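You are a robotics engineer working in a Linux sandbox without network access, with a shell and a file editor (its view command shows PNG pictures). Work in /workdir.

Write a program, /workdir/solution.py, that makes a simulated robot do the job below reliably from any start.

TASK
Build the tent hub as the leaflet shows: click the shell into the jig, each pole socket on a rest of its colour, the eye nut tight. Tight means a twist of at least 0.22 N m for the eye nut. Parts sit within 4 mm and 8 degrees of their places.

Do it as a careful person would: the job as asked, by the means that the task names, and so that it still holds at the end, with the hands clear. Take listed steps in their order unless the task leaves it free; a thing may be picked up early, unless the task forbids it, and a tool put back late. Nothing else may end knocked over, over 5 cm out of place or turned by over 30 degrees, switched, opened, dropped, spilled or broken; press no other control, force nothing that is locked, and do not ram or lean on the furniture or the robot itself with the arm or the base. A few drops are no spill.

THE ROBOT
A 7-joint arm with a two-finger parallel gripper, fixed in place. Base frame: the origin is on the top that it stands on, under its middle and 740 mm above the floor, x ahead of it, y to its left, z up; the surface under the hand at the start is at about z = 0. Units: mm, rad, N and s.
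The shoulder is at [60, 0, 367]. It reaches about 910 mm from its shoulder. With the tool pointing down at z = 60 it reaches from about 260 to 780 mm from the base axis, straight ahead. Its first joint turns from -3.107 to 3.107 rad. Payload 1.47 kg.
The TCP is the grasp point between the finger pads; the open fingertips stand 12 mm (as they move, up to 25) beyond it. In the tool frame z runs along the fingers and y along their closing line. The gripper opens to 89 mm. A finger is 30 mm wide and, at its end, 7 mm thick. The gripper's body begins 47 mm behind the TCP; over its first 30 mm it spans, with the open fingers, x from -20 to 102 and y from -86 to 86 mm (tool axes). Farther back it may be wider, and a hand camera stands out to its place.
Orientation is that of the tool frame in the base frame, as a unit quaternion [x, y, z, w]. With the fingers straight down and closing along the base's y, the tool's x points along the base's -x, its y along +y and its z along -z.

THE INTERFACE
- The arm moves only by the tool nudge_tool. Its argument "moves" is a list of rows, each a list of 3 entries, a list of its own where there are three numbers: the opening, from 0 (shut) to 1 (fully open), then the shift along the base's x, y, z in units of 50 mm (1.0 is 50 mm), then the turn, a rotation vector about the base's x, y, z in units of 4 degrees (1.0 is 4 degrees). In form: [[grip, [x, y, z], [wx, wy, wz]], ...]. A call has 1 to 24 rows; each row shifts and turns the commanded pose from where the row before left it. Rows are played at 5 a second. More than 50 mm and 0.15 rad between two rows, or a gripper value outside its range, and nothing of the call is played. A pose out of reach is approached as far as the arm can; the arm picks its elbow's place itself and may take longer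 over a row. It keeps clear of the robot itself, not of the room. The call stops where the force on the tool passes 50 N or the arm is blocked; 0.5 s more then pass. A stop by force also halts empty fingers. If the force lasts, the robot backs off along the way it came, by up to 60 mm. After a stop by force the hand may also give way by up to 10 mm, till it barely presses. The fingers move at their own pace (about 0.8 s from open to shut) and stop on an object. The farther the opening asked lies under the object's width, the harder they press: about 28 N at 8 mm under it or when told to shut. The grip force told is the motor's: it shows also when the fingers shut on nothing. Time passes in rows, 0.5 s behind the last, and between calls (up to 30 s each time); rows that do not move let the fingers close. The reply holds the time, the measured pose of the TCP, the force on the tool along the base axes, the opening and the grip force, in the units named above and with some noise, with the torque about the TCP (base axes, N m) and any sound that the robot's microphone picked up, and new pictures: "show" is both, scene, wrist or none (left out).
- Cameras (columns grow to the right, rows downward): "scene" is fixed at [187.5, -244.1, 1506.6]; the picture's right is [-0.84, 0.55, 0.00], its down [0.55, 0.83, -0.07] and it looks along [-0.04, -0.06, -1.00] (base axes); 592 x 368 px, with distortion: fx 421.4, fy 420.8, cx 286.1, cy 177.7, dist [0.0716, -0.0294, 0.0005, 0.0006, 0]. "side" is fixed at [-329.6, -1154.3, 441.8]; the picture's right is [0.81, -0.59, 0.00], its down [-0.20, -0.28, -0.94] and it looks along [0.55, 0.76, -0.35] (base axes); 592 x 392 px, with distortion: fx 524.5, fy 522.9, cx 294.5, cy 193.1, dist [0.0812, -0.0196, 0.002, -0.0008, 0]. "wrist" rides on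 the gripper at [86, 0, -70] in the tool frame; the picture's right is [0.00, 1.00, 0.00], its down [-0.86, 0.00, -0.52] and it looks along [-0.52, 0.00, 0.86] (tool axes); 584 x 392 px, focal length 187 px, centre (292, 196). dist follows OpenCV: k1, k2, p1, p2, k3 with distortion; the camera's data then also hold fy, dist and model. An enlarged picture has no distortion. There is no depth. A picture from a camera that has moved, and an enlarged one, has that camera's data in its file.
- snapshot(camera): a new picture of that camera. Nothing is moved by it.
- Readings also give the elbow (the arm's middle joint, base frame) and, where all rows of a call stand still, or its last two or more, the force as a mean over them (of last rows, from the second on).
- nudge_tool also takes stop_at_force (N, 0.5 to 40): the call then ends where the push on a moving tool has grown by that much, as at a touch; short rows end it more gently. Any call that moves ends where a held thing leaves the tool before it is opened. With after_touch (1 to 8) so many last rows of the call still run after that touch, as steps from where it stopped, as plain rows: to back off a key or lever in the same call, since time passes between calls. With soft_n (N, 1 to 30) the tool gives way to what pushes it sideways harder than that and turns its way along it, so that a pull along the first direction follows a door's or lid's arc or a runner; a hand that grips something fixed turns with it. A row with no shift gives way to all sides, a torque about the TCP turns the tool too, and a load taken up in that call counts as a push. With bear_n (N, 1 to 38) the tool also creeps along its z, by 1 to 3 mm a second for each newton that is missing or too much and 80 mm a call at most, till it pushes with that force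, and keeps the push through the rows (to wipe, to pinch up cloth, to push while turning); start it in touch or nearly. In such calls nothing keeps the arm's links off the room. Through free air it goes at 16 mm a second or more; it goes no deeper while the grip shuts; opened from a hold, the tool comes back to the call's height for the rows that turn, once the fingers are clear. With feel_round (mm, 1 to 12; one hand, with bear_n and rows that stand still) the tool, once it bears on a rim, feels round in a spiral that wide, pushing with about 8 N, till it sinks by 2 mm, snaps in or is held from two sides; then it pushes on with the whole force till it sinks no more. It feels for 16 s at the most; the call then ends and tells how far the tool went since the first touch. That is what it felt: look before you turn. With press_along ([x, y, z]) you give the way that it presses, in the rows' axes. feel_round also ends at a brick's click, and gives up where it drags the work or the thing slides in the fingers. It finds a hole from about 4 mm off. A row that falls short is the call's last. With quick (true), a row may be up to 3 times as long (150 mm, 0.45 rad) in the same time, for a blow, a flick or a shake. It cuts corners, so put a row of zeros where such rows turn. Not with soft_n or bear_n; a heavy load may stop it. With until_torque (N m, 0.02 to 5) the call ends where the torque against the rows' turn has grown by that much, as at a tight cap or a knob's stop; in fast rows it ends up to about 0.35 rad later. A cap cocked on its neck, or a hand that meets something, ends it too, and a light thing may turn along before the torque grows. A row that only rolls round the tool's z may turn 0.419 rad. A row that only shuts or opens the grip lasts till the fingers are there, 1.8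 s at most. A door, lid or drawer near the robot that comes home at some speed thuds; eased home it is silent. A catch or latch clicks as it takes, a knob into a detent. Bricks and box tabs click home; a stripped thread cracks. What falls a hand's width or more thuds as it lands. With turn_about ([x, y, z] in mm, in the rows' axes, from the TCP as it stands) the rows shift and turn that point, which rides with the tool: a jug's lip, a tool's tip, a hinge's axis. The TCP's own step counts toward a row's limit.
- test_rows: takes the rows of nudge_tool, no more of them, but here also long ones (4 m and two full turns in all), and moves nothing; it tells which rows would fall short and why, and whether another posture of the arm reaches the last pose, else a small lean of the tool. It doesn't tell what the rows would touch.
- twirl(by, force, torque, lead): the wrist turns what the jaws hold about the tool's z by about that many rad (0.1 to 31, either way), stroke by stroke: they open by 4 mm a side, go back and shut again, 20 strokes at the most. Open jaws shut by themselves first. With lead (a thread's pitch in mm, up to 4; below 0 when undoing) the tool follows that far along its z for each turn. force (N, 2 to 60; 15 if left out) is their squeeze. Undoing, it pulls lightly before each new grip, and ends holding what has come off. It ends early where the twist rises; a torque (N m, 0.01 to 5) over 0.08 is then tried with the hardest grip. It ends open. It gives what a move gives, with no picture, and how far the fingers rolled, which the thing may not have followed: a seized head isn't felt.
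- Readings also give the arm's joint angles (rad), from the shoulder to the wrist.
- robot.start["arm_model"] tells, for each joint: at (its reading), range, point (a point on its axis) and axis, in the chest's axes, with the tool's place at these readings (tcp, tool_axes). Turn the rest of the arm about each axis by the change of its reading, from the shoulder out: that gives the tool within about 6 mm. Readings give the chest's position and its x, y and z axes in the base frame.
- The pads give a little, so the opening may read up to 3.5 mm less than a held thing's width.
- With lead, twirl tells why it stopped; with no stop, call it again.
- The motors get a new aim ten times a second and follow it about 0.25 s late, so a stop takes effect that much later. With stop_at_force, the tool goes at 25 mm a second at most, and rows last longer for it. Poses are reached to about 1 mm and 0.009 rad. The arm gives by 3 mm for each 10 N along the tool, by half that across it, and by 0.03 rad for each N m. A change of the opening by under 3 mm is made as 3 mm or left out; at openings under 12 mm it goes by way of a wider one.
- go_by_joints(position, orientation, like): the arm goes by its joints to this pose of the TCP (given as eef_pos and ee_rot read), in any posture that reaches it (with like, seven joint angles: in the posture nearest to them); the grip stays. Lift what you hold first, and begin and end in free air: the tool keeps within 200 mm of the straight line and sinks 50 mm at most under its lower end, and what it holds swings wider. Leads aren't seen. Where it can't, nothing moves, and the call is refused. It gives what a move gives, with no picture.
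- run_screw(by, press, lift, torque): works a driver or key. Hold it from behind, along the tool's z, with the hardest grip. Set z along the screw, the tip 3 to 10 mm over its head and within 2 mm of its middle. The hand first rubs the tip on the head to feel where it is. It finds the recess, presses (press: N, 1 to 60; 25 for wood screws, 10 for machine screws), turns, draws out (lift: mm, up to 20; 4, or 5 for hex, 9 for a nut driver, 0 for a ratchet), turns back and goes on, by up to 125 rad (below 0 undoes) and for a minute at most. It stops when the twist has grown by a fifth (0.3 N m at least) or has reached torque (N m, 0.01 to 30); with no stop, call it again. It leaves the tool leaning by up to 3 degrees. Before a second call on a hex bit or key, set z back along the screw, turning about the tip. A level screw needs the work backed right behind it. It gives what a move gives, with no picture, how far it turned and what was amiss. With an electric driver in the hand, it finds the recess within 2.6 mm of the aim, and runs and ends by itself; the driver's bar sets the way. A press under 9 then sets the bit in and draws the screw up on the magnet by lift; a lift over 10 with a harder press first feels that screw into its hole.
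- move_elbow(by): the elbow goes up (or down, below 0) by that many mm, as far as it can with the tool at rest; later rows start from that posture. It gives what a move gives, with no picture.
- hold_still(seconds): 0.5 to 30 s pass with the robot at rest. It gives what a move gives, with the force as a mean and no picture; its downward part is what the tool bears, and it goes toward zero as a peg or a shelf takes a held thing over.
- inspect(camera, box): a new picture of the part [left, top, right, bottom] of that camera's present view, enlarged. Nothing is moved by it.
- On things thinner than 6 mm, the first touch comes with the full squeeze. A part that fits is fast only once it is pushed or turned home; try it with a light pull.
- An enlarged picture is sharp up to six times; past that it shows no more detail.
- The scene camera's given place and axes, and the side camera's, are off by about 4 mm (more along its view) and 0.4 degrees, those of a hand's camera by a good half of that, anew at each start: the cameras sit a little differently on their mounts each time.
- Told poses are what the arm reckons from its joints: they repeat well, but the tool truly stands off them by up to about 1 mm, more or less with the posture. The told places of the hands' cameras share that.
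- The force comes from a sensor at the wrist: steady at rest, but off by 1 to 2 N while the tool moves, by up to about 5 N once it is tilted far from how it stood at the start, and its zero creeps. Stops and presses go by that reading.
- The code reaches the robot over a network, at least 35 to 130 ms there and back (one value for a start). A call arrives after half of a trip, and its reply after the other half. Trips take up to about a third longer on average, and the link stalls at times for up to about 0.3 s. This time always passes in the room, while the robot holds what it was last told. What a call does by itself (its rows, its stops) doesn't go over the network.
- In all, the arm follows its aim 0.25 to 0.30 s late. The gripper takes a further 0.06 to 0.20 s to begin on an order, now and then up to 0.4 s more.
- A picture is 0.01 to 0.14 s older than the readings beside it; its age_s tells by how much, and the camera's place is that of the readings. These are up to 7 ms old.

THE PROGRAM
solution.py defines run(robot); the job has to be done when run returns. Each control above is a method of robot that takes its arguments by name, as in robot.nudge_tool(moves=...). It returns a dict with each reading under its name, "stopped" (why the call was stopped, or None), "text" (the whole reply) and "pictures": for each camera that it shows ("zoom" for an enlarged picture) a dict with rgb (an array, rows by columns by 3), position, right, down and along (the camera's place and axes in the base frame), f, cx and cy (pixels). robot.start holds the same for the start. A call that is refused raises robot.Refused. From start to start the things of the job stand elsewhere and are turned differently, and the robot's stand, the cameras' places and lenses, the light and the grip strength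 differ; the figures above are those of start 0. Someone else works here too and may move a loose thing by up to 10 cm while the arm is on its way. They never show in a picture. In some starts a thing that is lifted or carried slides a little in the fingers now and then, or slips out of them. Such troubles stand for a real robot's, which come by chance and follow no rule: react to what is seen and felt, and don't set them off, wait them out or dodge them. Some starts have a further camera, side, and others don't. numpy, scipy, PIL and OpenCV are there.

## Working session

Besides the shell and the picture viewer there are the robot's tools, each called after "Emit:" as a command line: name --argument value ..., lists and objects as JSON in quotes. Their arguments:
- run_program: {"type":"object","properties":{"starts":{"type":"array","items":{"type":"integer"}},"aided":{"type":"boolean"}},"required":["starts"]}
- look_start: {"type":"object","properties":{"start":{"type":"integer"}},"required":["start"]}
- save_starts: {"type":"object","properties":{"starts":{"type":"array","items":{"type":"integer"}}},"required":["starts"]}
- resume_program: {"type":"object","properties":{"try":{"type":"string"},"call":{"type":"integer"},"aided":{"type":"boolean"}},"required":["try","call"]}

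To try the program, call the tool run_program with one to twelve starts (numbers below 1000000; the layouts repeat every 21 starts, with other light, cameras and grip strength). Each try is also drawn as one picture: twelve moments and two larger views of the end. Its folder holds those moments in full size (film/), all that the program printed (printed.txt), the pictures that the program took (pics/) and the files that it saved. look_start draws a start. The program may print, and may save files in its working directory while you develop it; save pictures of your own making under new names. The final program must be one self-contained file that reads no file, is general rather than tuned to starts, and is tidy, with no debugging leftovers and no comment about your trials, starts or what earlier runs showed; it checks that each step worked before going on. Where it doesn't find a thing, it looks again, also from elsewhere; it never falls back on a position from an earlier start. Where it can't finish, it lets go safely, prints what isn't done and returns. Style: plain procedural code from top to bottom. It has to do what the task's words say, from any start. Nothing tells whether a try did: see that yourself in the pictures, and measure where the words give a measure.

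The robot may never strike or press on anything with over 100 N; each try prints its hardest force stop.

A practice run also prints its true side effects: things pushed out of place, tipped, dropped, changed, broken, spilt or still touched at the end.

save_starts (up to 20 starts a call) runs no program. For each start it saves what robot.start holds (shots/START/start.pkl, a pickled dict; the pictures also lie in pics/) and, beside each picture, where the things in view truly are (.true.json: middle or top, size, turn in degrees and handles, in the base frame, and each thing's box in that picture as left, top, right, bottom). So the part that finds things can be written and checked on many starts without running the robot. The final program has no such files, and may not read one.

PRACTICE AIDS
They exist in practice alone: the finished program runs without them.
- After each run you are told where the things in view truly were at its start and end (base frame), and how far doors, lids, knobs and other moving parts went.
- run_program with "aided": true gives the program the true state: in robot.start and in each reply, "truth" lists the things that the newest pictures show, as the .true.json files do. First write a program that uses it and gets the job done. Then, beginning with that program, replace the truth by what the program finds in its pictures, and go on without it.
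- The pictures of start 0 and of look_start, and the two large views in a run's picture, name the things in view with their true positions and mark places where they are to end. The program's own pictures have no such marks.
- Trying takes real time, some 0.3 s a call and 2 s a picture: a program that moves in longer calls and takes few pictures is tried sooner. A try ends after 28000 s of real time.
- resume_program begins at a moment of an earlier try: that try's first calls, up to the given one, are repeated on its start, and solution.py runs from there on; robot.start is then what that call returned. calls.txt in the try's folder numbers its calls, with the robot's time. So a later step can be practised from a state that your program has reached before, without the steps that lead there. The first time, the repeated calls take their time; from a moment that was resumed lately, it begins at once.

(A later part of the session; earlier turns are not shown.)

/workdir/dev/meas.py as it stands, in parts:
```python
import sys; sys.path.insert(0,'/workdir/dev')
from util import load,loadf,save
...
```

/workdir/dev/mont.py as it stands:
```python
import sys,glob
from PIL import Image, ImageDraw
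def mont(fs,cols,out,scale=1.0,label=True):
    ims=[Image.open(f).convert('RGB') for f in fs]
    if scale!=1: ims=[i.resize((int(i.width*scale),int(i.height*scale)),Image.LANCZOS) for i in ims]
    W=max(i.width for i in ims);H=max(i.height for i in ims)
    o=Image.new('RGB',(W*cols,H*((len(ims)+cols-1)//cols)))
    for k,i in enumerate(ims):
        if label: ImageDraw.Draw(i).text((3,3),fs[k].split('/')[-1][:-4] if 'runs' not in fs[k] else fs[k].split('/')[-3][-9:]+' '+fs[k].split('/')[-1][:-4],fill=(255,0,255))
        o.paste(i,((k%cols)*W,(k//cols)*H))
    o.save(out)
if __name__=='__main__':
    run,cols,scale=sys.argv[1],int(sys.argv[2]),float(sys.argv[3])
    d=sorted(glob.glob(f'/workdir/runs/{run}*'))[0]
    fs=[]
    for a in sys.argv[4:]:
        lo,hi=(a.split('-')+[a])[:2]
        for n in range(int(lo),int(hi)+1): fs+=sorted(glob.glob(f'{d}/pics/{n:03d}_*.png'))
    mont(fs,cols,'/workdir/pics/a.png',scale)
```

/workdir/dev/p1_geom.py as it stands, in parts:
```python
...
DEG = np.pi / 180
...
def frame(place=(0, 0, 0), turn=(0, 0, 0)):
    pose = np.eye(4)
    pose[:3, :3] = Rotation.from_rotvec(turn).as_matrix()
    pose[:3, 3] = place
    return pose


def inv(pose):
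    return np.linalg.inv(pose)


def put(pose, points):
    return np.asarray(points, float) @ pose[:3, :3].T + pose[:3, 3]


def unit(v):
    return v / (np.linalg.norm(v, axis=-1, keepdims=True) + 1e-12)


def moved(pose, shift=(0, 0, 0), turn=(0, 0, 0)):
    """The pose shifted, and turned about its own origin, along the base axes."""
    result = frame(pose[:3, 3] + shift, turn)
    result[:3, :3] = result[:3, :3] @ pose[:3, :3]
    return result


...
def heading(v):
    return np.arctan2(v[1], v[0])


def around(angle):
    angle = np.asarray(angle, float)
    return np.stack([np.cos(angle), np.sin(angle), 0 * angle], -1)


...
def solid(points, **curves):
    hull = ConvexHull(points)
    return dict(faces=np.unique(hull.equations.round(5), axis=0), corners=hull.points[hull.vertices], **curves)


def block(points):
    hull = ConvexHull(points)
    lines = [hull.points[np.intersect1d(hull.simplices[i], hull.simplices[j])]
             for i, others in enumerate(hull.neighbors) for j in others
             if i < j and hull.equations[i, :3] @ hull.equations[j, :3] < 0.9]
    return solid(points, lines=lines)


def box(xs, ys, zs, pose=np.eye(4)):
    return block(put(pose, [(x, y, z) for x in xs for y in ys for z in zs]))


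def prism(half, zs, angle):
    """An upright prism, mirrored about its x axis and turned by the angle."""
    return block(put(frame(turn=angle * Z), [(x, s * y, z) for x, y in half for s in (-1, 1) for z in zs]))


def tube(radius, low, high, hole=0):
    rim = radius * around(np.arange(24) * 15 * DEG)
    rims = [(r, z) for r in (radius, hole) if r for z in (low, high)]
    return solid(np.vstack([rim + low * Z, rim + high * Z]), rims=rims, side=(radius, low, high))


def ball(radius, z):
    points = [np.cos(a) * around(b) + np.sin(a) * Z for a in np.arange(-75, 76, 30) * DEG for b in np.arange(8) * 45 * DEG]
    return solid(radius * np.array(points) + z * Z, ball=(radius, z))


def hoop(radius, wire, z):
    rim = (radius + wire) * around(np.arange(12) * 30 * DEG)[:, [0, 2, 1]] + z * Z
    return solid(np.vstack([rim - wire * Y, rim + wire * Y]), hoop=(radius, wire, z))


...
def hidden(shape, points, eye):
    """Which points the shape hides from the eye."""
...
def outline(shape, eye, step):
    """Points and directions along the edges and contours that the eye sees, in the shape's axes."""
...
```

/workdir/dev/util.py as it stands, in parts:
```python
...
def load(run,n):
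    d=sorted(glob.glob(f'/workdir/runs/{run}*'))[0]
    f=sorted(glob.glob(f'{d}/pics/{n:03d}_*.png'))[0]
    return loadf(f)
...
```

Emit:
run_program --starts '[0]'

```text
start 0: the program ran to its end; ended at 50 s after 43 calls; force stops 0; side effects: none; picture: runs/008_start0/film.png
truly, at the start (base frame, mm): buffer ring middle [105.0, -546.0, 9.0], turned 166.0 degrees; blue pole socket middle [350.0, -100.0, 9.0], turned -135.0 degrees; blue pole socket middle [231.0, -165.0, 17.0], turned 0.0 degrees; blue pole socket middle [386.0, 33.0, 9.0], turned -139.0 degrees; blue pole socket middle [259.0, 32.0, 17.0], turned 87.0 degrees; red pole socket middle [28.0, -227.0, 9.0], turned -94.0 degrees; red pole socket middle [221.0, -213.0, 9.0], turned -176.0 degrees; hub cover middle [-9.0, -582.0, 9.0], turned 92.0 degrees; thick washer middle [221.0, -549.0, 4.0], turned 94.0 degrees; hub shell middle [342.0, -694.0, 33.0], turned 28.0 degrees; eye nut middle [375.0, -520.0, 9.0], turned 168.0 degrees; leaflet middle [522.0, -396.0, 133.0], turned -90.0 degrees; socket rest middle [235.0, -65.0, 9.0], turned -90.0 degrees
truly, at the end (base frame, mm): buffer ring middle [105.0, -546.0, 9.0], turned 166.0 degrees; blue pole socket middle [350.0, -100.0, 9.0], turned -135.0 degrees; blue pole socket middle [231.0, -165.0, 17.0], turned 0.0 degrees; blue pole socket middle [386.0, 33.0, 9.0], turned -139.0 degrees; blue pole socket middle [259.0, 32.0, 17.0], turned 87.0 degrees; red pole socket middle [28.0, -227.0, 9.0], turned -94.0 degrees; red pole socket middle [221.0, -213.0, 9.0], turned -176.0 degrees; hub cover middle [-9.0, -582.0, 9.0], turned 92.0 degrees; thick washer middle [221.0, -549.0, 4.0], turned 94.0 degrees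; hub shell middle [255.0, -375.0, 45.0], turned 37.0 degrees; eye nut middle [375.0, -520.0, 9.0], turned 168.0 degrees; leaflet middle [522.0, -396.0, 133.0], turned -90.0 degrees; socket rest middle [235.0, -65.0, 9.0], turned -90.0 degrees
0.06, 0.0, 0.02] 31.5 0.0  
shut [ 339.4 -688.    60.2] [ 0.126 -0.227] yaw -61.5 [0.1, -0.1, 0.2] [0.0, 0.01, 0.01] 13.7 28.1  
up [ 339.7 -688.   140.4] [ 0.117 -0.232] yaw -61.9 [-0.2, -0.3, -1.3] [0.05, -0.04, 0.01] 13.7 27.6  
over [ 237.3 -346.8  133.7] [ 0.133 -0.226] yaw -60.1 [-0.2, -0.3, -0.3] [0.02, -0.04, 0.02] 0.0 23.3 the held thing left the tool; the commanded pose is now the measured one 
near [ 237.  -345.4   78.9] [ 0.138 -0.226] yaw -60.0 [-0.5, 0.9, 2.2] [-0.02, 0.0, 0.0] 0.0 23.1  
near [ 237.3 -345.6   78.9] [ 0.125 -0.223] yaw -59.9 [0.5, 0.5, 5.0] [-0.07, -0.05, 0.01] 0.0 22.0  
STOP stopped in row 4: the force on the tool changed by as much as was asked; the commanded pose now lies on the row's line, as far along as the tool got
push 4 [ 237.1 -345.2   78.9] [ 0.129 -0.225] yaw -59.9 [-0.1, 0.0, 0.4] [-0.02, -0.01, 0.01] 0.0 23.1 stopped in row 4: the force on the tool changed by as much as was asked; the commanded pose now lies on the row's line, as far along as the tool got 
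[] ['stopped', 'text', 'time_s', 'eef_pos', 'ee_rot', 'contact_force', 'torque', 'gripper_width', 'grasp_force', 'joint angles', 'elbow', "joints allow a turn about the tool's z of", 'chest position', 'chest axes', 'stopped in row 4', 'pictures']
STOP stopped in row 6: the force on the tool changed by as much as was asked; the commanded pose now lies on the row's line, as far along as the tool got
push 10 [ 236.6 -344.5   78.6] [ 0.125 -0.228] yaw -59.9 [-0.4, 0.3, 0.9] [0.06, -0.04, 0.03] 0.0 22.7 stopped in row 6: the force on the tool changed by as much as was asked; the commanded pose now lies on the row's line, as far along as the tool got 
[] 
STOP stopped in row 10: the force on the tool changed by as much as was asked; the commanded pose now lies on the row's line, as far along as the tool got
push 20 [ 236.9 -345.    78.1] [ 0.131 -0.229] yaw -59.8 [-0.1, 0.6, 0.8] [-0.01, 0.01, 0.01] 0.0 22.7 stopped in row 10: the force on the tool changed by as much as was asked; the commanded pose now lies on the row's line, as far along as the tool got 
[] 
STOP stopped in row 24: the force on the tool changed by as much as was asked; the commanded pose now lies on the row's line, as far along as the tool got
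push 30 [ 236.9 -344.6   63.9] [ 0.128 -0.218] yaw -59.9 [-0.5, 0.0, 1.3] [0.1, -0.03, 0.01] 0.0 22.7 stopped in row 24: the force on the tool changed by as much as was asked; the commanded pose now lies on the row's line, as far along as the tool got 
[]
```

```bash
cd /workdir; head -27 runs/008*/printed.txt | cut -c1-420; python3 dev/mont.py 008 4 0.7 1-300
```

```text
j [ 230.5 -380.1  149.9] [-0.001  0.006] yaw -63.1 [0.1, -0.3, 0.0] [0.04, 0.01, 0.01] 88.9 0.1  
zero [ 230.5 -379.9  150.1] [-0.001  0.006] yaw -63.1 [0.1, -0.2, 0.0] [0.03, 0.02, 0.01] 88.9 0.1  
zero [ 230.5 -379.9  150. ] [-0.001  0.006] yaw -63.1 [0.3, -0.4, -0.1] [0.05, 0.04, 0.01] 88.9 0.1  
+.3x [ 230.5 -379.9  150. ] [-0.001  0.006] yaw -63.1 [0.1, -0.4, -0.1] [0.06, 0.01, 0.01] 88.9 0.0  
+.3x [ 230.5 -379.9  150. ] [-0.001  0.006] yaw -63.1 [0.0, -0.3, 0.0] [0.05, 0.0, 0.01] 88.9 0.1  
+.3x [ 230.5 -379.9  150. ] [-0.001  0.006] yaw -63.1 [0.3, -0.4, 0.2] [0.05, 0.04, 0.01] 88.9 0.0  
+.3x [ 231.5 -380.5  150.2] [-0.001  0.006] yaw -63.1 [0.3, -0.2, 0.2] [0.02, 0.05, 0.01] 88.9 0.1  
+.3x [ 231.4 -380.4  150.2] [-0.001  0.006] yaw -63.1 [0.2, 0.1, 0.4] [-0.03, 0.04, 0.01] 88.9 0.1  
-.3x [ 231.4 -380.5  150.2] [-0.001  0.006] yaw -63.1 [0.3, -0.1, 0.3] [0.01, 0.05, 0.01] 88.9 0.1  
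-.3x [ 231.4 -380.5  150.2] [-0.001  0.006] yaw -63.1 [0.2, -0.3, 0.0] [0.03, 0.03, 0.01] 88.9 0.1  
-.3x [ 230.4 -379.9  149.9] [-0.001  0.006] yaw -63.1 [0.2, -0.3, 0.0] [0.03, 0.03, 0.01] 88.9 0.0  
-.3x [ 230.5 -379.9  149.8] [-0.001  0.006] yaw -63.1 [0.4, -0.3, -0.1] [0.04, 0.07, 0.01] 88.9 0.0  
-.3x [ 230.5 -379.9  149.8] [-0.001  0.006] yaw -63.1 [0.3, -0.2, 0.0] [0.02, 0.05, 0.01] 88.9 0.0  
dn up [ 229.8 -379.3  149.9] [-0.003 -0.001] yaw -63.1 [-0.3, -0.2, 0.0] [0.03, -0.04, 0.01] 88.9 0.1  
dn up [ 229.6 -379.1  149.7] [-0.003 -0.001] yaw -63.1 [-0.2, 0.1, 0.0] [0.0, -0.03, 0.01] 88.9 0.1  
dn up [ 230.  -379.7  150. ] [-0.003 -0.001] yaw -63.1 [-0.2, -0.4, 0.5] [0.06, -0.02, -0.01] 88.9 0.0  
dn up [ 229.8 -379.6  149.6] [-0.003 -0.001] yaw -63.1 [0.1, -0.1, 0.1] [0.02, 0.02, 0.01] 88.9 0.0  
up dn [ 230.3 -379.8  150.7] [-0.002  0.001] yaw -63.1 [0.0, 0.4, 0.0] [-0.05, 0.0, 0.0] 88.9 0.0  
up dn [ 230.1 -379.7  149.8] [-0.002  0.001] yaw -63.1 [0.1, 0.1, 0.1] [-0.01, 0.01, 0.02] 88.9 0.0  
up dn [ 229.8 -379.7  150.6] [-0.002  0.001] yaw -63.1 [0.0, -0.1, 0.3] [0.01, -0.01, 0.01] 88.9 0.1  
{'stopped': None, 'text': 'would fall short: row 2 (row 2: the arm is stretched; short by 94.0 mm and 0.0 rad; no clear posture reaches the last pose from here)', 'would fall short': 'row 2 (row 2: the arm is stretched; short by 94.0 mm and 0.0 rad; no clear posture reaches the last pose from here)', 'pictures': {}}
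{'stopped': None, 'text': 'every row is in reach', 'every row is in reach': '', 'pictures': {}}
{'stopped': None, 'text': 'every row is in reach', 'every row is in reach': '', 'pictures': {}}
at [ 339.  -686.8   59.4] [ 0.123 -0.227] yaw -61.9 [0.2, -0.3, 0.3] [0.05, 0.03, 0.03] 31.5 0.1  
at [ 339.4 -687.9   60. ] [ 0.126 -0.227] yaw -61.5 [0.0, -0.4, 0.1] [0.06, 0.0, 0.02] 31.5 0.0  
shut [ 339.4 -688.    60.2] [ 0.126 -0.227] yaw -61.5 [0.1, -0.1, 0.2] [0.0, 0.01, 0.01] 13.7 28.1  
up [ 339.7 -688.   140.4] [ 0.117 -0.232] yaw -61.9 [-0.2, -0.3, -1.3] [0.05, -0.04, 0.01] 13.7 27.6  
```

View /workdir/pics/a.png

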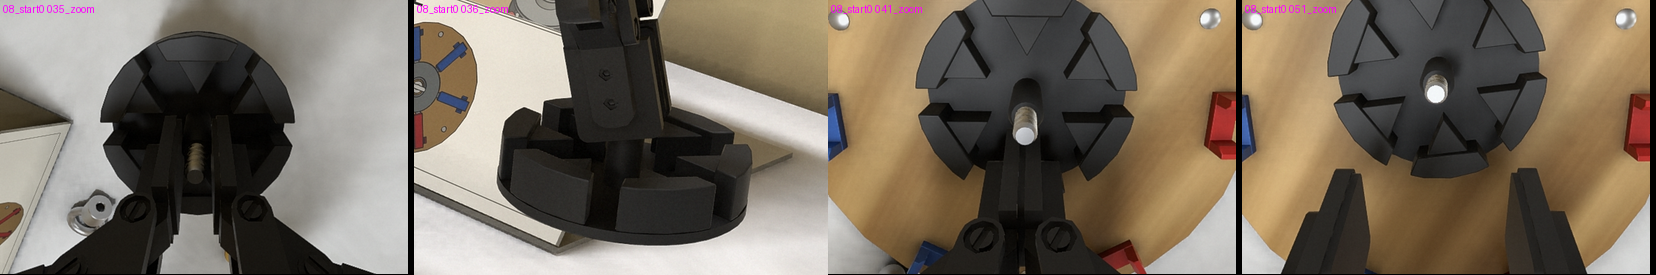

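```bash
cd /workdir
cat > dev/p2_shapes.py <<'E'


# ---------------------------------------------------------------- the things of the job

SIXTHS = np.arange(6) * 60 * DEG


def jig_shape():
    rim = 124 * around((np.arange(24) + 0.5) * 15 * DEG)
    shape = [block(np.vstack([rim, rim + 12 * Z]))]
    recess = 17.9 * around((np.arange(7) + 0.5) * 60 * DEG) + 12 * Z
    shape[0]['lines'] += [recess[i:i + 2] for i in range(6)]
    prong = [(15.4, 16.3), (9.8, 16.3), (9.8, 24), (12.4, 28.4), (15.4, 28.4)]
    for angle in SIXTHS:
        turn = frame(turn=angle * Z)
        shape.append(box((98.3, 110.2), (-15.4, 15.4), (12, 16.3), turn))
        shape += [block(put(turn, [(x, side * y, z) for x in (98.3, 110.2) for y, z in prong])) for side in (-1, 1)]
    return shape


def shell_shape():
    shape = [tube(17, 0, 10), tube(47.6, 10, 14), tube(6.9, 14, 49.5), tube(4, 49.5, 65.5)]
    for angle in SIXTHS + 30 * DEG:
        shape.append(prism([(35.9, 14), (43.8, 18.5), (47.2, 6.6)], (14, 32), angle))
        shape.append(prism([(19.8, 0), (35.6, 9.1)], (14, 29.2), angle))
    return shape


def leaflet_shape():
    lean = frame(2 * Z, -29.7 * DEG * X)
    panel = box((-210.5, 210.5), (0, 3), (0, 304), lean)
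    panel['lines'] += [put(lean, [(-202.6, 0, z), (202.6, 0, z)]) for z in (96.7, 187.4, 272)]
    panel['lines'] += [put(lean, [(x, 0, 5), (x, 0, 272)]) for x in (-202.6, 0, 202.6)]
    return [panel, solid([(x, y, z) for x in (-210, 210) for y, z in ((8, 0), (193, 0), (150, 255))])]


def board_shape():
    pegs = [box((x - 1.5, x + 1.5), (y - 3, y + 3), (8, 17))
            for y in (-17, 39) for nest in np.arange(-2.5, 3) * 41 for x in (nest - 11.2, nest + 11.2)]
    return [box((-122, 122), (-56, 56), (0, 8))] + pegs


def spots(radius, z):
    return radius * around(np.arange(12) * 30 * DEG + 0.2) + z * Z


def model(shape, painted, size, repeat=0, lying=np.eye(4)):
    """A thing's shape, points that show its colour, its radius, the turn after which it looks
    the same (0: any), and its pose when it lies on the table at the origin."""
    return dict(shape=shape, painted=painted, size=size, repeat=repeat * DEG, lying=lying)


SOCKET = model([tube(8.7, -16.7, 49, 5.5), tube(5, -40.2, -16.7), ball(9, -40.2)],
               np.outer(np.linspace(-10, 44, 12), Z), 49, 360, frame(9 * Z, 90 * DEG * Y))
MODELS = {
    'jig': model(jig_shape(), spots(80, 12), 124, 60),
    'leaflet': model(leaflet_shape(), np.zeros((0, 3)), 260, 360),
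    'socket rest': model(board_shape(), np.array([(x, y, 8) for x in (-105, -35, 35, 105) for y in (-40, 0, 48)]), 134, 360),
    'shell': model(shell_shape(), spots(30, 25), 48, 60),
    'cover': model([tube(48.1, 0, 3.7), tube(19, 3.7, 17.2, 7.5)], spots(36, 4), 48),
    'buffer ring': model([tube(18, 0, 16.3, 7.5)], spots(13, 16), 18),
    'red socket': SOCKET,
    'blue socket': SOCKET,
    'washer': model([tube(14.9, 0, 7.7, 4.5)], spots(10, 8), 15),
    'eye nut': model([tube(12, 0, 15), hoop(15.4, 4, 32)], spots(15.4, 0)[:, [0, 2, 1]] + 32 * Z, 27, 360,
                     frame([0, 25, 15], 104 * DEG * X)),
}
STAND = [box((-141, 137), (-130, 222), (68, 101)), tube(125, 0, 68), box((-10, 125), (-65, 65), (101, 400)),
         box((-140, -60), (130, 210), (101, 1200))]


def fingertip(width):
    """How far the fingertips stand beyond the TCP at this opening."""
    return np.sqrt(55 ** 2 - (width / 2 - 9) ** 2) - 29.7


def hand_shape(width):
    tip, inner = fingertip(width), width / 2
    shape = [block([(s * x, t * y, z) for s in (-1, 1) for t in (-1, 1) for x, y, z in ((22, 52, -43), (39, 47, -150))]),
             box((-59, -30), (-16, 16), (-128, -84)), box((-42, 42), (-50, 50), (-200, -150))]
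    for side in (-1, 1):
        shape += [box((-15.5, 15.5), (side * inner, side * (inner + 7)), (tip - 46, tip)),
                  box((-10, 10), (side * (inner + 7), side * (inner + 13)), (tip - 56, tip - 12)),
                  block([(x, side * y, z) for x in (-10, 10) for y, z in (
                      (inner + 8, tip - 41), (inner + 18, tip - 43), (inner + 50, tip - 75), (inner + 5, tip - 70),
                      (50, -100))])]
    return shape
E
cat > dev/p3_vision.py <<'E'


# ---------------------------------------------------------------- finding things in pictures

def axes_of(picture):
    pose = frame(picture['position'])
    pose[:3, :3] = Rotation.from_matrix(np.array([picture[k] for k in ('right', 'down', 'along')]).T).as_matrix()
    return pose


def view_of(picture, pose, screens=()):
    """A picture with its camera's pose and the (shape, pose) pairs that may hide things in it."""
    rgb = cv2.GaussianBlur(picture['rgb'].astype(np.float32), (0, 0), 0.8)
    return dict(rgb=rgb, tone=np.sqrt(rgb / 255), pose=pose, f=picture['f'], screens=list(screens),
                centre=np.array([picture['cx'], picture['cy']]) - 0.5, size=np.array(rgb.shape[1::-1]))


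def project(view, points):
    local = put(inv(view['pose']), points)
    return view['centre'] + view['f'] * local[..., :2] / np.maximum(local[..., 2:], 1)


def pixel_size(view, point):
    return max(put(inv(view['pose']), point)[2], 30) / view['f']


def sample(image, pixels, border=cv2.BORDER_CONSTANT):
    pixels = np.asarray(pixels, np.float32).clip(-9999, 9999)
    return cv2.remap(image, pixels, None, cv2.INTER_LINEAR, borderMode=border)


def in_sight(view, points):
    pixels = project(view, points)
    seen = np.all((pixels > 2) & (pixels < view['size'] - 3), axis=-1)
    for shape, pose in view['screens']:
        seen[seen] = ~hidden(shape, put(inv(pose), points[seen]), put(inv(pose), view['pose'][:3, 3]))
    return seen


def edges_of(view, name, pose, step):
    """A thing's outline in the base frame, where it lies in the picture, and its direction there."""
    points, ways = outline(MODELS[name]['shape'], put(inv(pose), view['pose'][:3, 3]), step)
    points, ahead = put(pose, points), put(pose, points + ways)
    pixels = project(view, points)
    return points, pixels, unit(project(view, ahead) - pixels)


def tinted(name, rgb):
    """Whether these colours can be those of the thing."""
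    red, green, blue = np.moveaxis(rgb + 4, -1, 0)
    grey = np.maximum(red, blue) < 1.5 * np.minimum(red, blue)
    return {'red socket': (red > 1.65 * green) & (green < 1.45 * blue),
            'blue socket': blue > 1.35 * red,
            'buffer ring': (green > 1.7 * blue) & (red < 1.6 * green),
            'washer': (red > 1.3 * blue) & (green > 1.15 * blue) | (red > 225),
            'jig': (red > 1.3 * blue) & (green > 1.1 * blue) | (blue > 200) & (red > 250),
            'socket rest': (red > 1.3 * blue) & (green > 1.1 * blue) | (blue > 200) & (red > 250),
            'shell': grey & (green < 125)}.get(name, grey)


def edge_field(view, blur):
    """Per pixel, the strength of the edge there times the cosine and sine of twice its angle."""
    key = ('field', round(blur * 2))
    if key not in view:
        scale = max(round(blur * 2) / 2, 1)
        tone = cv2.GaussianBlur(view['tone'], (0, 0), 0.5 * scale)
        gx, gy = (cv2.Sobel(tone, cv2.CV_32F, i, 1 - i, scale=scale / 4) for i in (1, 0))
        tensor = np.dstack([(gy * gy - gx * gx).sum(2), -2 * (gx * gy).sum(2), (gx * gx + gy * gy).sum(2)])
        tensor = cv2.GaussianBlur(tensor, (0, 0), 0.6 * scale)
        view[key] = tensor[..., :2] / (tensor[..., 2:] + 0.06 ** 2)
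    return view[key]


def agreement(view, name, pose, shifts, grain):
    """How well the picture's edges agree with the thing's outline at each shift of the pose."""
    size = MODELS[name]['size']
    points, _, ways = edges_of(view, name, pose, max(size / 12, 2))
    keep = np.linspace(0, len(points) - 1, min(len(points), int(40 + size))).astype(int)
    points, (u, v) = points[keep], ways[keep].T
    field = edge_field(view, 0.8 * grain / pixel_size(view, points.mean(0)))
    camera = inv(view['pose'])
    local = put(camera, points).astype(np.float32) + (shifts @ camera[:3, :3].T).astype(np.float32)[:, None]
    found = sample(field, view['centre'].astype(np.float32) + view['f'] * local[..., :2] / np.maximum(local[..., 2:], 1))
    return (found[..., 0] @ (u * u - v * v) + found[..., 1] @ (2 * u * v)) / len(points)


def grid(radius, step):
    line = np.arange(-int(radius / step), int(radius / step) + 1) * step
    points = np.stack(np.meshgrid(line, line, [0.0]), -1).reshape(-1, 3)
    return points[np.linalg.norm(points, axis=1) <= radius]


def search(view, name, places, grain, lying=None, count=1):
    """The best (score, pose) pairs of a thing that lies at one of the places, turned any way."""
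    thing = MODELS[name]
    lying = thing['lying'] if lying is None else lying
    places = places[in_sight(view, places + 10 * Z)]
    turns = np.arange(0, thing['repeat'] or 1e-6, 1.5 * grain / thing['size'])
    cell_size = 0.25 * view['pose'][2, 3]
    cells = np.floor(places[:, 0] / cell_size) * 1000 + np.floor(places[:, 1] / cell_size)
    results = []
    for cell in np.unique(cells):
        middle = places[cells == cell].mean(0)
        for turn in turns:
            pose = frame(middle, turn * Z) @ lying
            shifts = places[cells == cell] - middle
            if len(thing['painted']):
                colours = sample(view['rgb'], project(view, put(pose, thing['painted'][::2]) + shifts[:, None]))
                shifts = shifts[(tinted(name, colours) & colours.any(-1)).mean(1) > 0.55]
            elif unit(view['front'] - middle) @ pose[:3, 1] > -0.75:
                continue
            if len(shifts):
                scores = agreement(view, name, pose, shifts, grain)
                results += [(scores[i], moved(pose, shifts[i])) for i in np.argsort(-scores)[:1 if len(turns) > 1 else 8]]
    best = []
    for score, pose in sorted(results, key=lambda result: -result[0]):
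        if len(best) < count and all(np.linalg.norm(middle_of(name, pose) - middle_of(name, other)) > 15 for _, other in best):
            best.append((score, pose))
    return best


def middle_of(name, pose):
    return put(pose, inv(MODELS[name]['lying'])[:3, 3] * Z)


def measure(view, name, pose, reach):
    """Match the outline with the nearest edges. Gives, for each point that is in sight, its place,
    the direction across the outline, how far the edge lies that way (mm) and the edge's weight."""
    scale = pixel_size(view, middle_of(name, pose))
    points, pixels, ways = edges_of(view, name, pose, max(1.2, 3 * scale))
    seen = in_sight(view, points)
    points, pixels, ways = points[seen], pixels[seen], ways[seen]
    if len(points) < 12:
        return np.zeros((0, 3)), np.zeros((0, 3)), np.zeros(0), np.zeros(0)
    across = ways[:, ::-1] * [1, -1]
    span = int(np.clip(reach / scale, 2, 30))
    steps = np.arange(-span - 2, span + 3)
    left, mid, right = (sample(view['tone'], (pixels + a * ways)[:, None] + steps[:, None] * across[:, None],
                               cv2.BORDER_REPLICATE) for a in (-1.5, 0, 1.5))
    profile = (left + mid + right) / 3
    slope = np.linalg.norm(profile[:, 2:] - profile[:, :-2], axis=-1)
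    inner = slope[:, 1:-1]
    crooked = np.linalg.norm(right - left, axis=-1)[:, 2:-2]
    strength = (inner >= slope[:, 2:]) * (inner >= slope[:, :-2]) * inner / (inner + crooked + 0.035)
    row, best = np.arange(len(points)), (strength * np.exp(-(steps[2:-2] / span) ** 2)).argmax(1)
    a, b, c = slope[row, best], slope[row, best + 1], slope[row, best + 2]
    offset = steps[2:-2][best] + np.clip(0.5 * (a - c) / (a - 2 * b + c - 1e-9), -0.5, 0.5)
    local = put(inv(view['pose']), points)
    normal = np.column_stack([across, -(across * local[:, :2]).sum(1) / local[:, 2]])
    length = np.linalg.norm(normal, axis=1)
    normal = normal @ view['pose'][:3, :3].T / length[:, None]
    return points, normal, offset * local[:, 2] / view['f'] / length, strength[row, best]


def solve(slopes, offsets, weights, slack, drift, reach):
    """Robust least squares, with each unknown held to its first value within its slack."""
    step, hold = np.zeros(len(slack)), 1 / np.asarray(slack, float) ** 2
    for _ in range(6):
        w = weights / (1 + ((offsets - slopes @ step) / max(reach / 3, 0.2)) ** 2)
        step = np.linalg.solve(slopes.T @ (slopes * w[:, None]) + np.diag(hold), slopes.T @ (w * offsets) - hold * drift)
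    return step


def fit(views, name, pose, slack, reaches=(3, 2, 1.2, 0.8, 0.6)):
    """Refine a pose on the edges in the views. The slack tells how far it may shift (mm) and turn
    (rad) along the three axes. Gives the pose and the share of its outline that the last view shows."""
    drift = np.zeros(6)
    for reach in reaches:
        pivot = middle_of(name, pose)
        points, normals, offsets, weights = map(np.concatenate, zip(*(measure(v, name, pose, reach) for v in views)))
        if not len(points):
            return pose, 0
        slopes = np.hstack([normals, np.cross(points - pivot, normals)])
        step = solve(slopes, offsets, weights * 300 * len(views) / len(points), slack, drift, reach)
        pose = frame(pivot + step[:3], step[3:]) @ frame(-pivot) @ pose
        drift += step
    return pose, quality(views[-1], name, pose)


def quality(view, name, pose):
    """From 0 to 1: how well the edges and the colour in the view bear out this pose."""
    tolerance = max(0.7, 1.2 * pixel_size(view, middle_of(name, pose)))
    _, _, offsets, weights = measure(view, name, pose, 2 * tolerance)
    painted = put(pose, MODELS[name]['painted'])
    painted = painted[in_sight(view, painted)]
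    if not len(offsets) or len(painted) > 2 and tinted(name, sample(view['rgb'], project(view, painted)[None])).mean() < 0.5:
        return 0
    return np.mean(weights * np.exp(-(offsets / tolerance) ** 2))
E
cat > dev/off.py <<'E'
import sys,time,pickle,json,glob; sys.path.insert(0,'/workdir/dev')
from util import load,loadf,save
for f in ('p1_geom','p2_shapes','p3_vision'): exec(compile(open(f'/workdir/dev/{f}.py').read(),f,'exec'))
def draw(v,items,gamma=0.8,im=None):
    im=(255*(v['rgb']/255.)**gamma).astype(np.uint8) if im is None else im
    for name,pose in items:
        P,uv,_=edges_of(v,name,pose,2*pixel_size(v,middle_of(name,pose))); uv=uv[in_sight(v,P)].round().astype(int)
        im[uv[:,1],uv[:,0]]=(0,255,0)
    return im
def undist(p):
    if 'dist' not in p: return p
    K=np.array([[p['f'],0,p['cx']-.5],[0,p['fy'],p['cy']-.5],[0,0,1]]); K2=K.copy(); K2[1,1]=p['f']
    return {**p,'rgb':cv2.undistort(p['rgb'],K,np.array(p['dist'],float),None,K2)}
E
cat > /tmp/t.py <<'E'
exec(open('/workdir/dev/off.py').read())
import os
res={}
for s in sorted(int(x) for x in os.listdir('shots')):
    st=pickle.load(open(f'shots/{s}/start.pkl','rb')); t=time.time(); line=f'{s}: '
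    for cam in ('scene','wrist'):
        p=undist(st['pictures'][cam]); v=view_of(p,axes_of(p))
        b=search(v,'jig',grid(800,6)+[60,0,0],6,count=1)
        if not b: line+=' none'; continue
        pose,q=fit([v],'jig',b[0][1],[20,20,.1,1e-4,1e-4,.3],(8,5,3,2))
        line+=f' {cam[:2]} {b[0][0]:.2f} {q:.2f} {pose[0,3]:.0f},{pose[1,3]:.0f},{np.degrees(heading(pose[:,0]))%60:.0f};'
    res.setdefault(s%21,[]).append(line)
for k in res: print(' | '.join(res[k]))
print(time.time()-t)
E
python3 /tmp/t.py
```

```text
0:  sc 0.25 0.23 236,-350,30; wr 0.57 0.45 240,-355,30; | 21:  sc 0.59 0.58 246,-343,30; wr 0.55 0.58 235,-349,30; | 42:  sc 0.53 0.58 243,-355,30; wr 0.54 0.61 238,-350,30;
1:  sc 0.49 0.55 489,-81,15; wr 0.60 0.63 488,-80,15; | 22:  sc 0.50 0.58 479,-74,15; wr 0.57 0.55 490,-78,15; | 43:  sc 0.37 0.53 486,-75,15; wr 0.52 0.46 485,-81,15;
2:  sc 0.52 0.59 451,-43,15; wr 0.60 0.59 454,-39,15; | 23:  sc 0.22 0.00 649,252,21; wr 0.47 0.43 452,-42,15; | 44:  sc 0.50 0.49 452,-43,15; wr 0.56 0.54 453,-40,15;
3:  sc 0.46 0.56 416,-3,15; wr 0.59 0.61 416,-5,15; | 24:  sc 0.35 0.31 410,1,32; wr 0.50 0.53 418,-4,15; | 45:  sc 0.39 0.50 408,-3,15; wr 0.56 0.58 415,-8,15;
4:  sc 0.51 0.51 470,-241,15; wr 0.58 0.57 465,-243,15; | 25:  sc 0.50 0.55 471,-245,15; wr 0.43 0.54 472,-242,15; | 46:  sc 0.56 0.52 474,-241,15; wr 0.61 0.53 468,-238,15;
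5:  sc 0.26 0.08 83,67,36; wr 0.18 0.11 801,278,20; | 26:  sc 0.50 0.54 240,-178,45; wr 0.56 0.59 238,-166,45; | 47:  sc 0.19 0.11 297,-189,32; wr 0.21 0.15 594,-590,59;
6:  sc 0.52 0.52 493,-145,15; wr 0.56 0.56 486,-150,15; | 27:  sc 0.48 0.54 489,-147,15; wr 0.45 0.53 486,-146,15; | 48:  sc 0.51 0.55 483,-150,15; wr 0.53 0.59 492,-151,15;
7:  sc 0.47 0.51 236,-254,30; wr 0.58 0.60 239,-248,30; | 28:  sc 0.48 0.53 243,-248,30; wr 0.47 0.49 244,-248,30; | 49:  sc 0.58 0.58 234,-252,30; wr 0.20 0.23 776,66,32;
8:  sc 0.53 0.58 527,-111,15; wr 0.26 0.30 526,-115,15; | 29:  sc 0.24 0.25 527,-118,15; wr 0.55 0.55 526,-110,15; | 50:  sc 0.33 0.35 522,-122,15; wr 0.52 0.56 522,-116,15;
9:  sc 0.53 0.52 527,-105,15; wr 0.53 0.56 524,-111,15; | 30:  sc 0.37 0.40 520,-109,15; wr 0.57 0.50 522,-112,15; | 51:  sc 0.53 0.55 529,-126,15; wr 0.54 0.37 521,-113,15;
10:  sc 0.55 0.58 514,-115,15; wr 0.55 0.58 520,-109,15; | 31:  sc 0.52 0.55 524,-115,15; wr 0.53 0.62 522,-117,15; | 52:  sc 0.55 0.60 519,-108,15; wr 0.46 0.53 525,-111,15;
11:  sc 0.32 0.45 450,-42,15; wr 0.58 0.57 451,-44,15; | 32:  sc 0.39 0.48 452,-39,15; wr 0.57 0.63 453,-42,15; | 53:  sc 0.50 0.60 452,-37,12; wr 0.59 0.69 453,-41,15;
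12:  sc 0.56 0.58 449,-107,15; wr 0.48 0.52 449,-114,15; | 33:  sc 0.34 0.53 448,-116,15; wr 0.47 0.58 453,-111,15; | 54:  sc 0.56 0.56 450,-119,15; wr 0.49 0.56 452,-108,15;
13:  sc 0.47 0.53 453,289,0; wr 0.61 0.61 455,287,60; | 34:  sc 0.54 0.57 454,284,0; wr 0.47 0.56 449,289,60; | 55:  sc 0.53 0.52 444,280,60; wr 0.49 0.51 447,290,0;
14:  sc 0.45 0.49 455,-42,15; wr 0.46 0.56 453,-43,15; | 35:  sc 0.51 0.52 449,-39,15; wr 0.60 0.62 453,-44,15; | 56:  sc 0.58 0.54 449,-42,15; wr 0.61 0.62 451,-44,15;
15:  sc 0.21 0.22 286,-264,49; wr 0.48 0.52 286,-252,30; | 36:  sc 0.46 0.53 295,-247,30; wr 0.55 0.62 281,-247,30; | 57:  sc 0.48 0.50 288,-253,30; wr 0.63 0.55 288,-251,30;
16:  sc 0.55 0.57 529,-113,15; wr 0.50 0.62 528,-112,15; | 37:  sc 0.54 0.56 524,-110,15; wr 0.56 0.48 524,-113,15; | 58:  sc 0.34 0.37 527,-111,15; wr 0.50 0.60 519,-115,15;
17:  sc 0.50 0.54 522,-107,15; wr 0.48 0.52 524,-110,15; | 38:  sc 0.59 0.58 529,-125,15; wr 0.43 0.38 522,-107,15; | 59:  sc 0.47 0.53 519,-117,15; wr 0.64 0.52 523,-108,15;
18:  sc 0.19 0.20 170,634,12; wr 0.52 0.63 303,289,60; | 39:  sc 0.50 0.57 297,293,0; wr 0.34 0.55 301,291,0; | 60:  sc 0.31 0.33 306,295,0; wr 0.46 0.41 297,287,60;
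19:  sc 0.52 0.51 384,-40,15; wr 0.45 0.44 385,-40,15; | 40:  sc 0.51 0.57 387,-42,15; wr 0.45 0.42 382,-45,15; | 61:  sc 0.25 0.25 384,-34,15; wr 0.57 0.56 381,-41,15;
2.609326124191284
```

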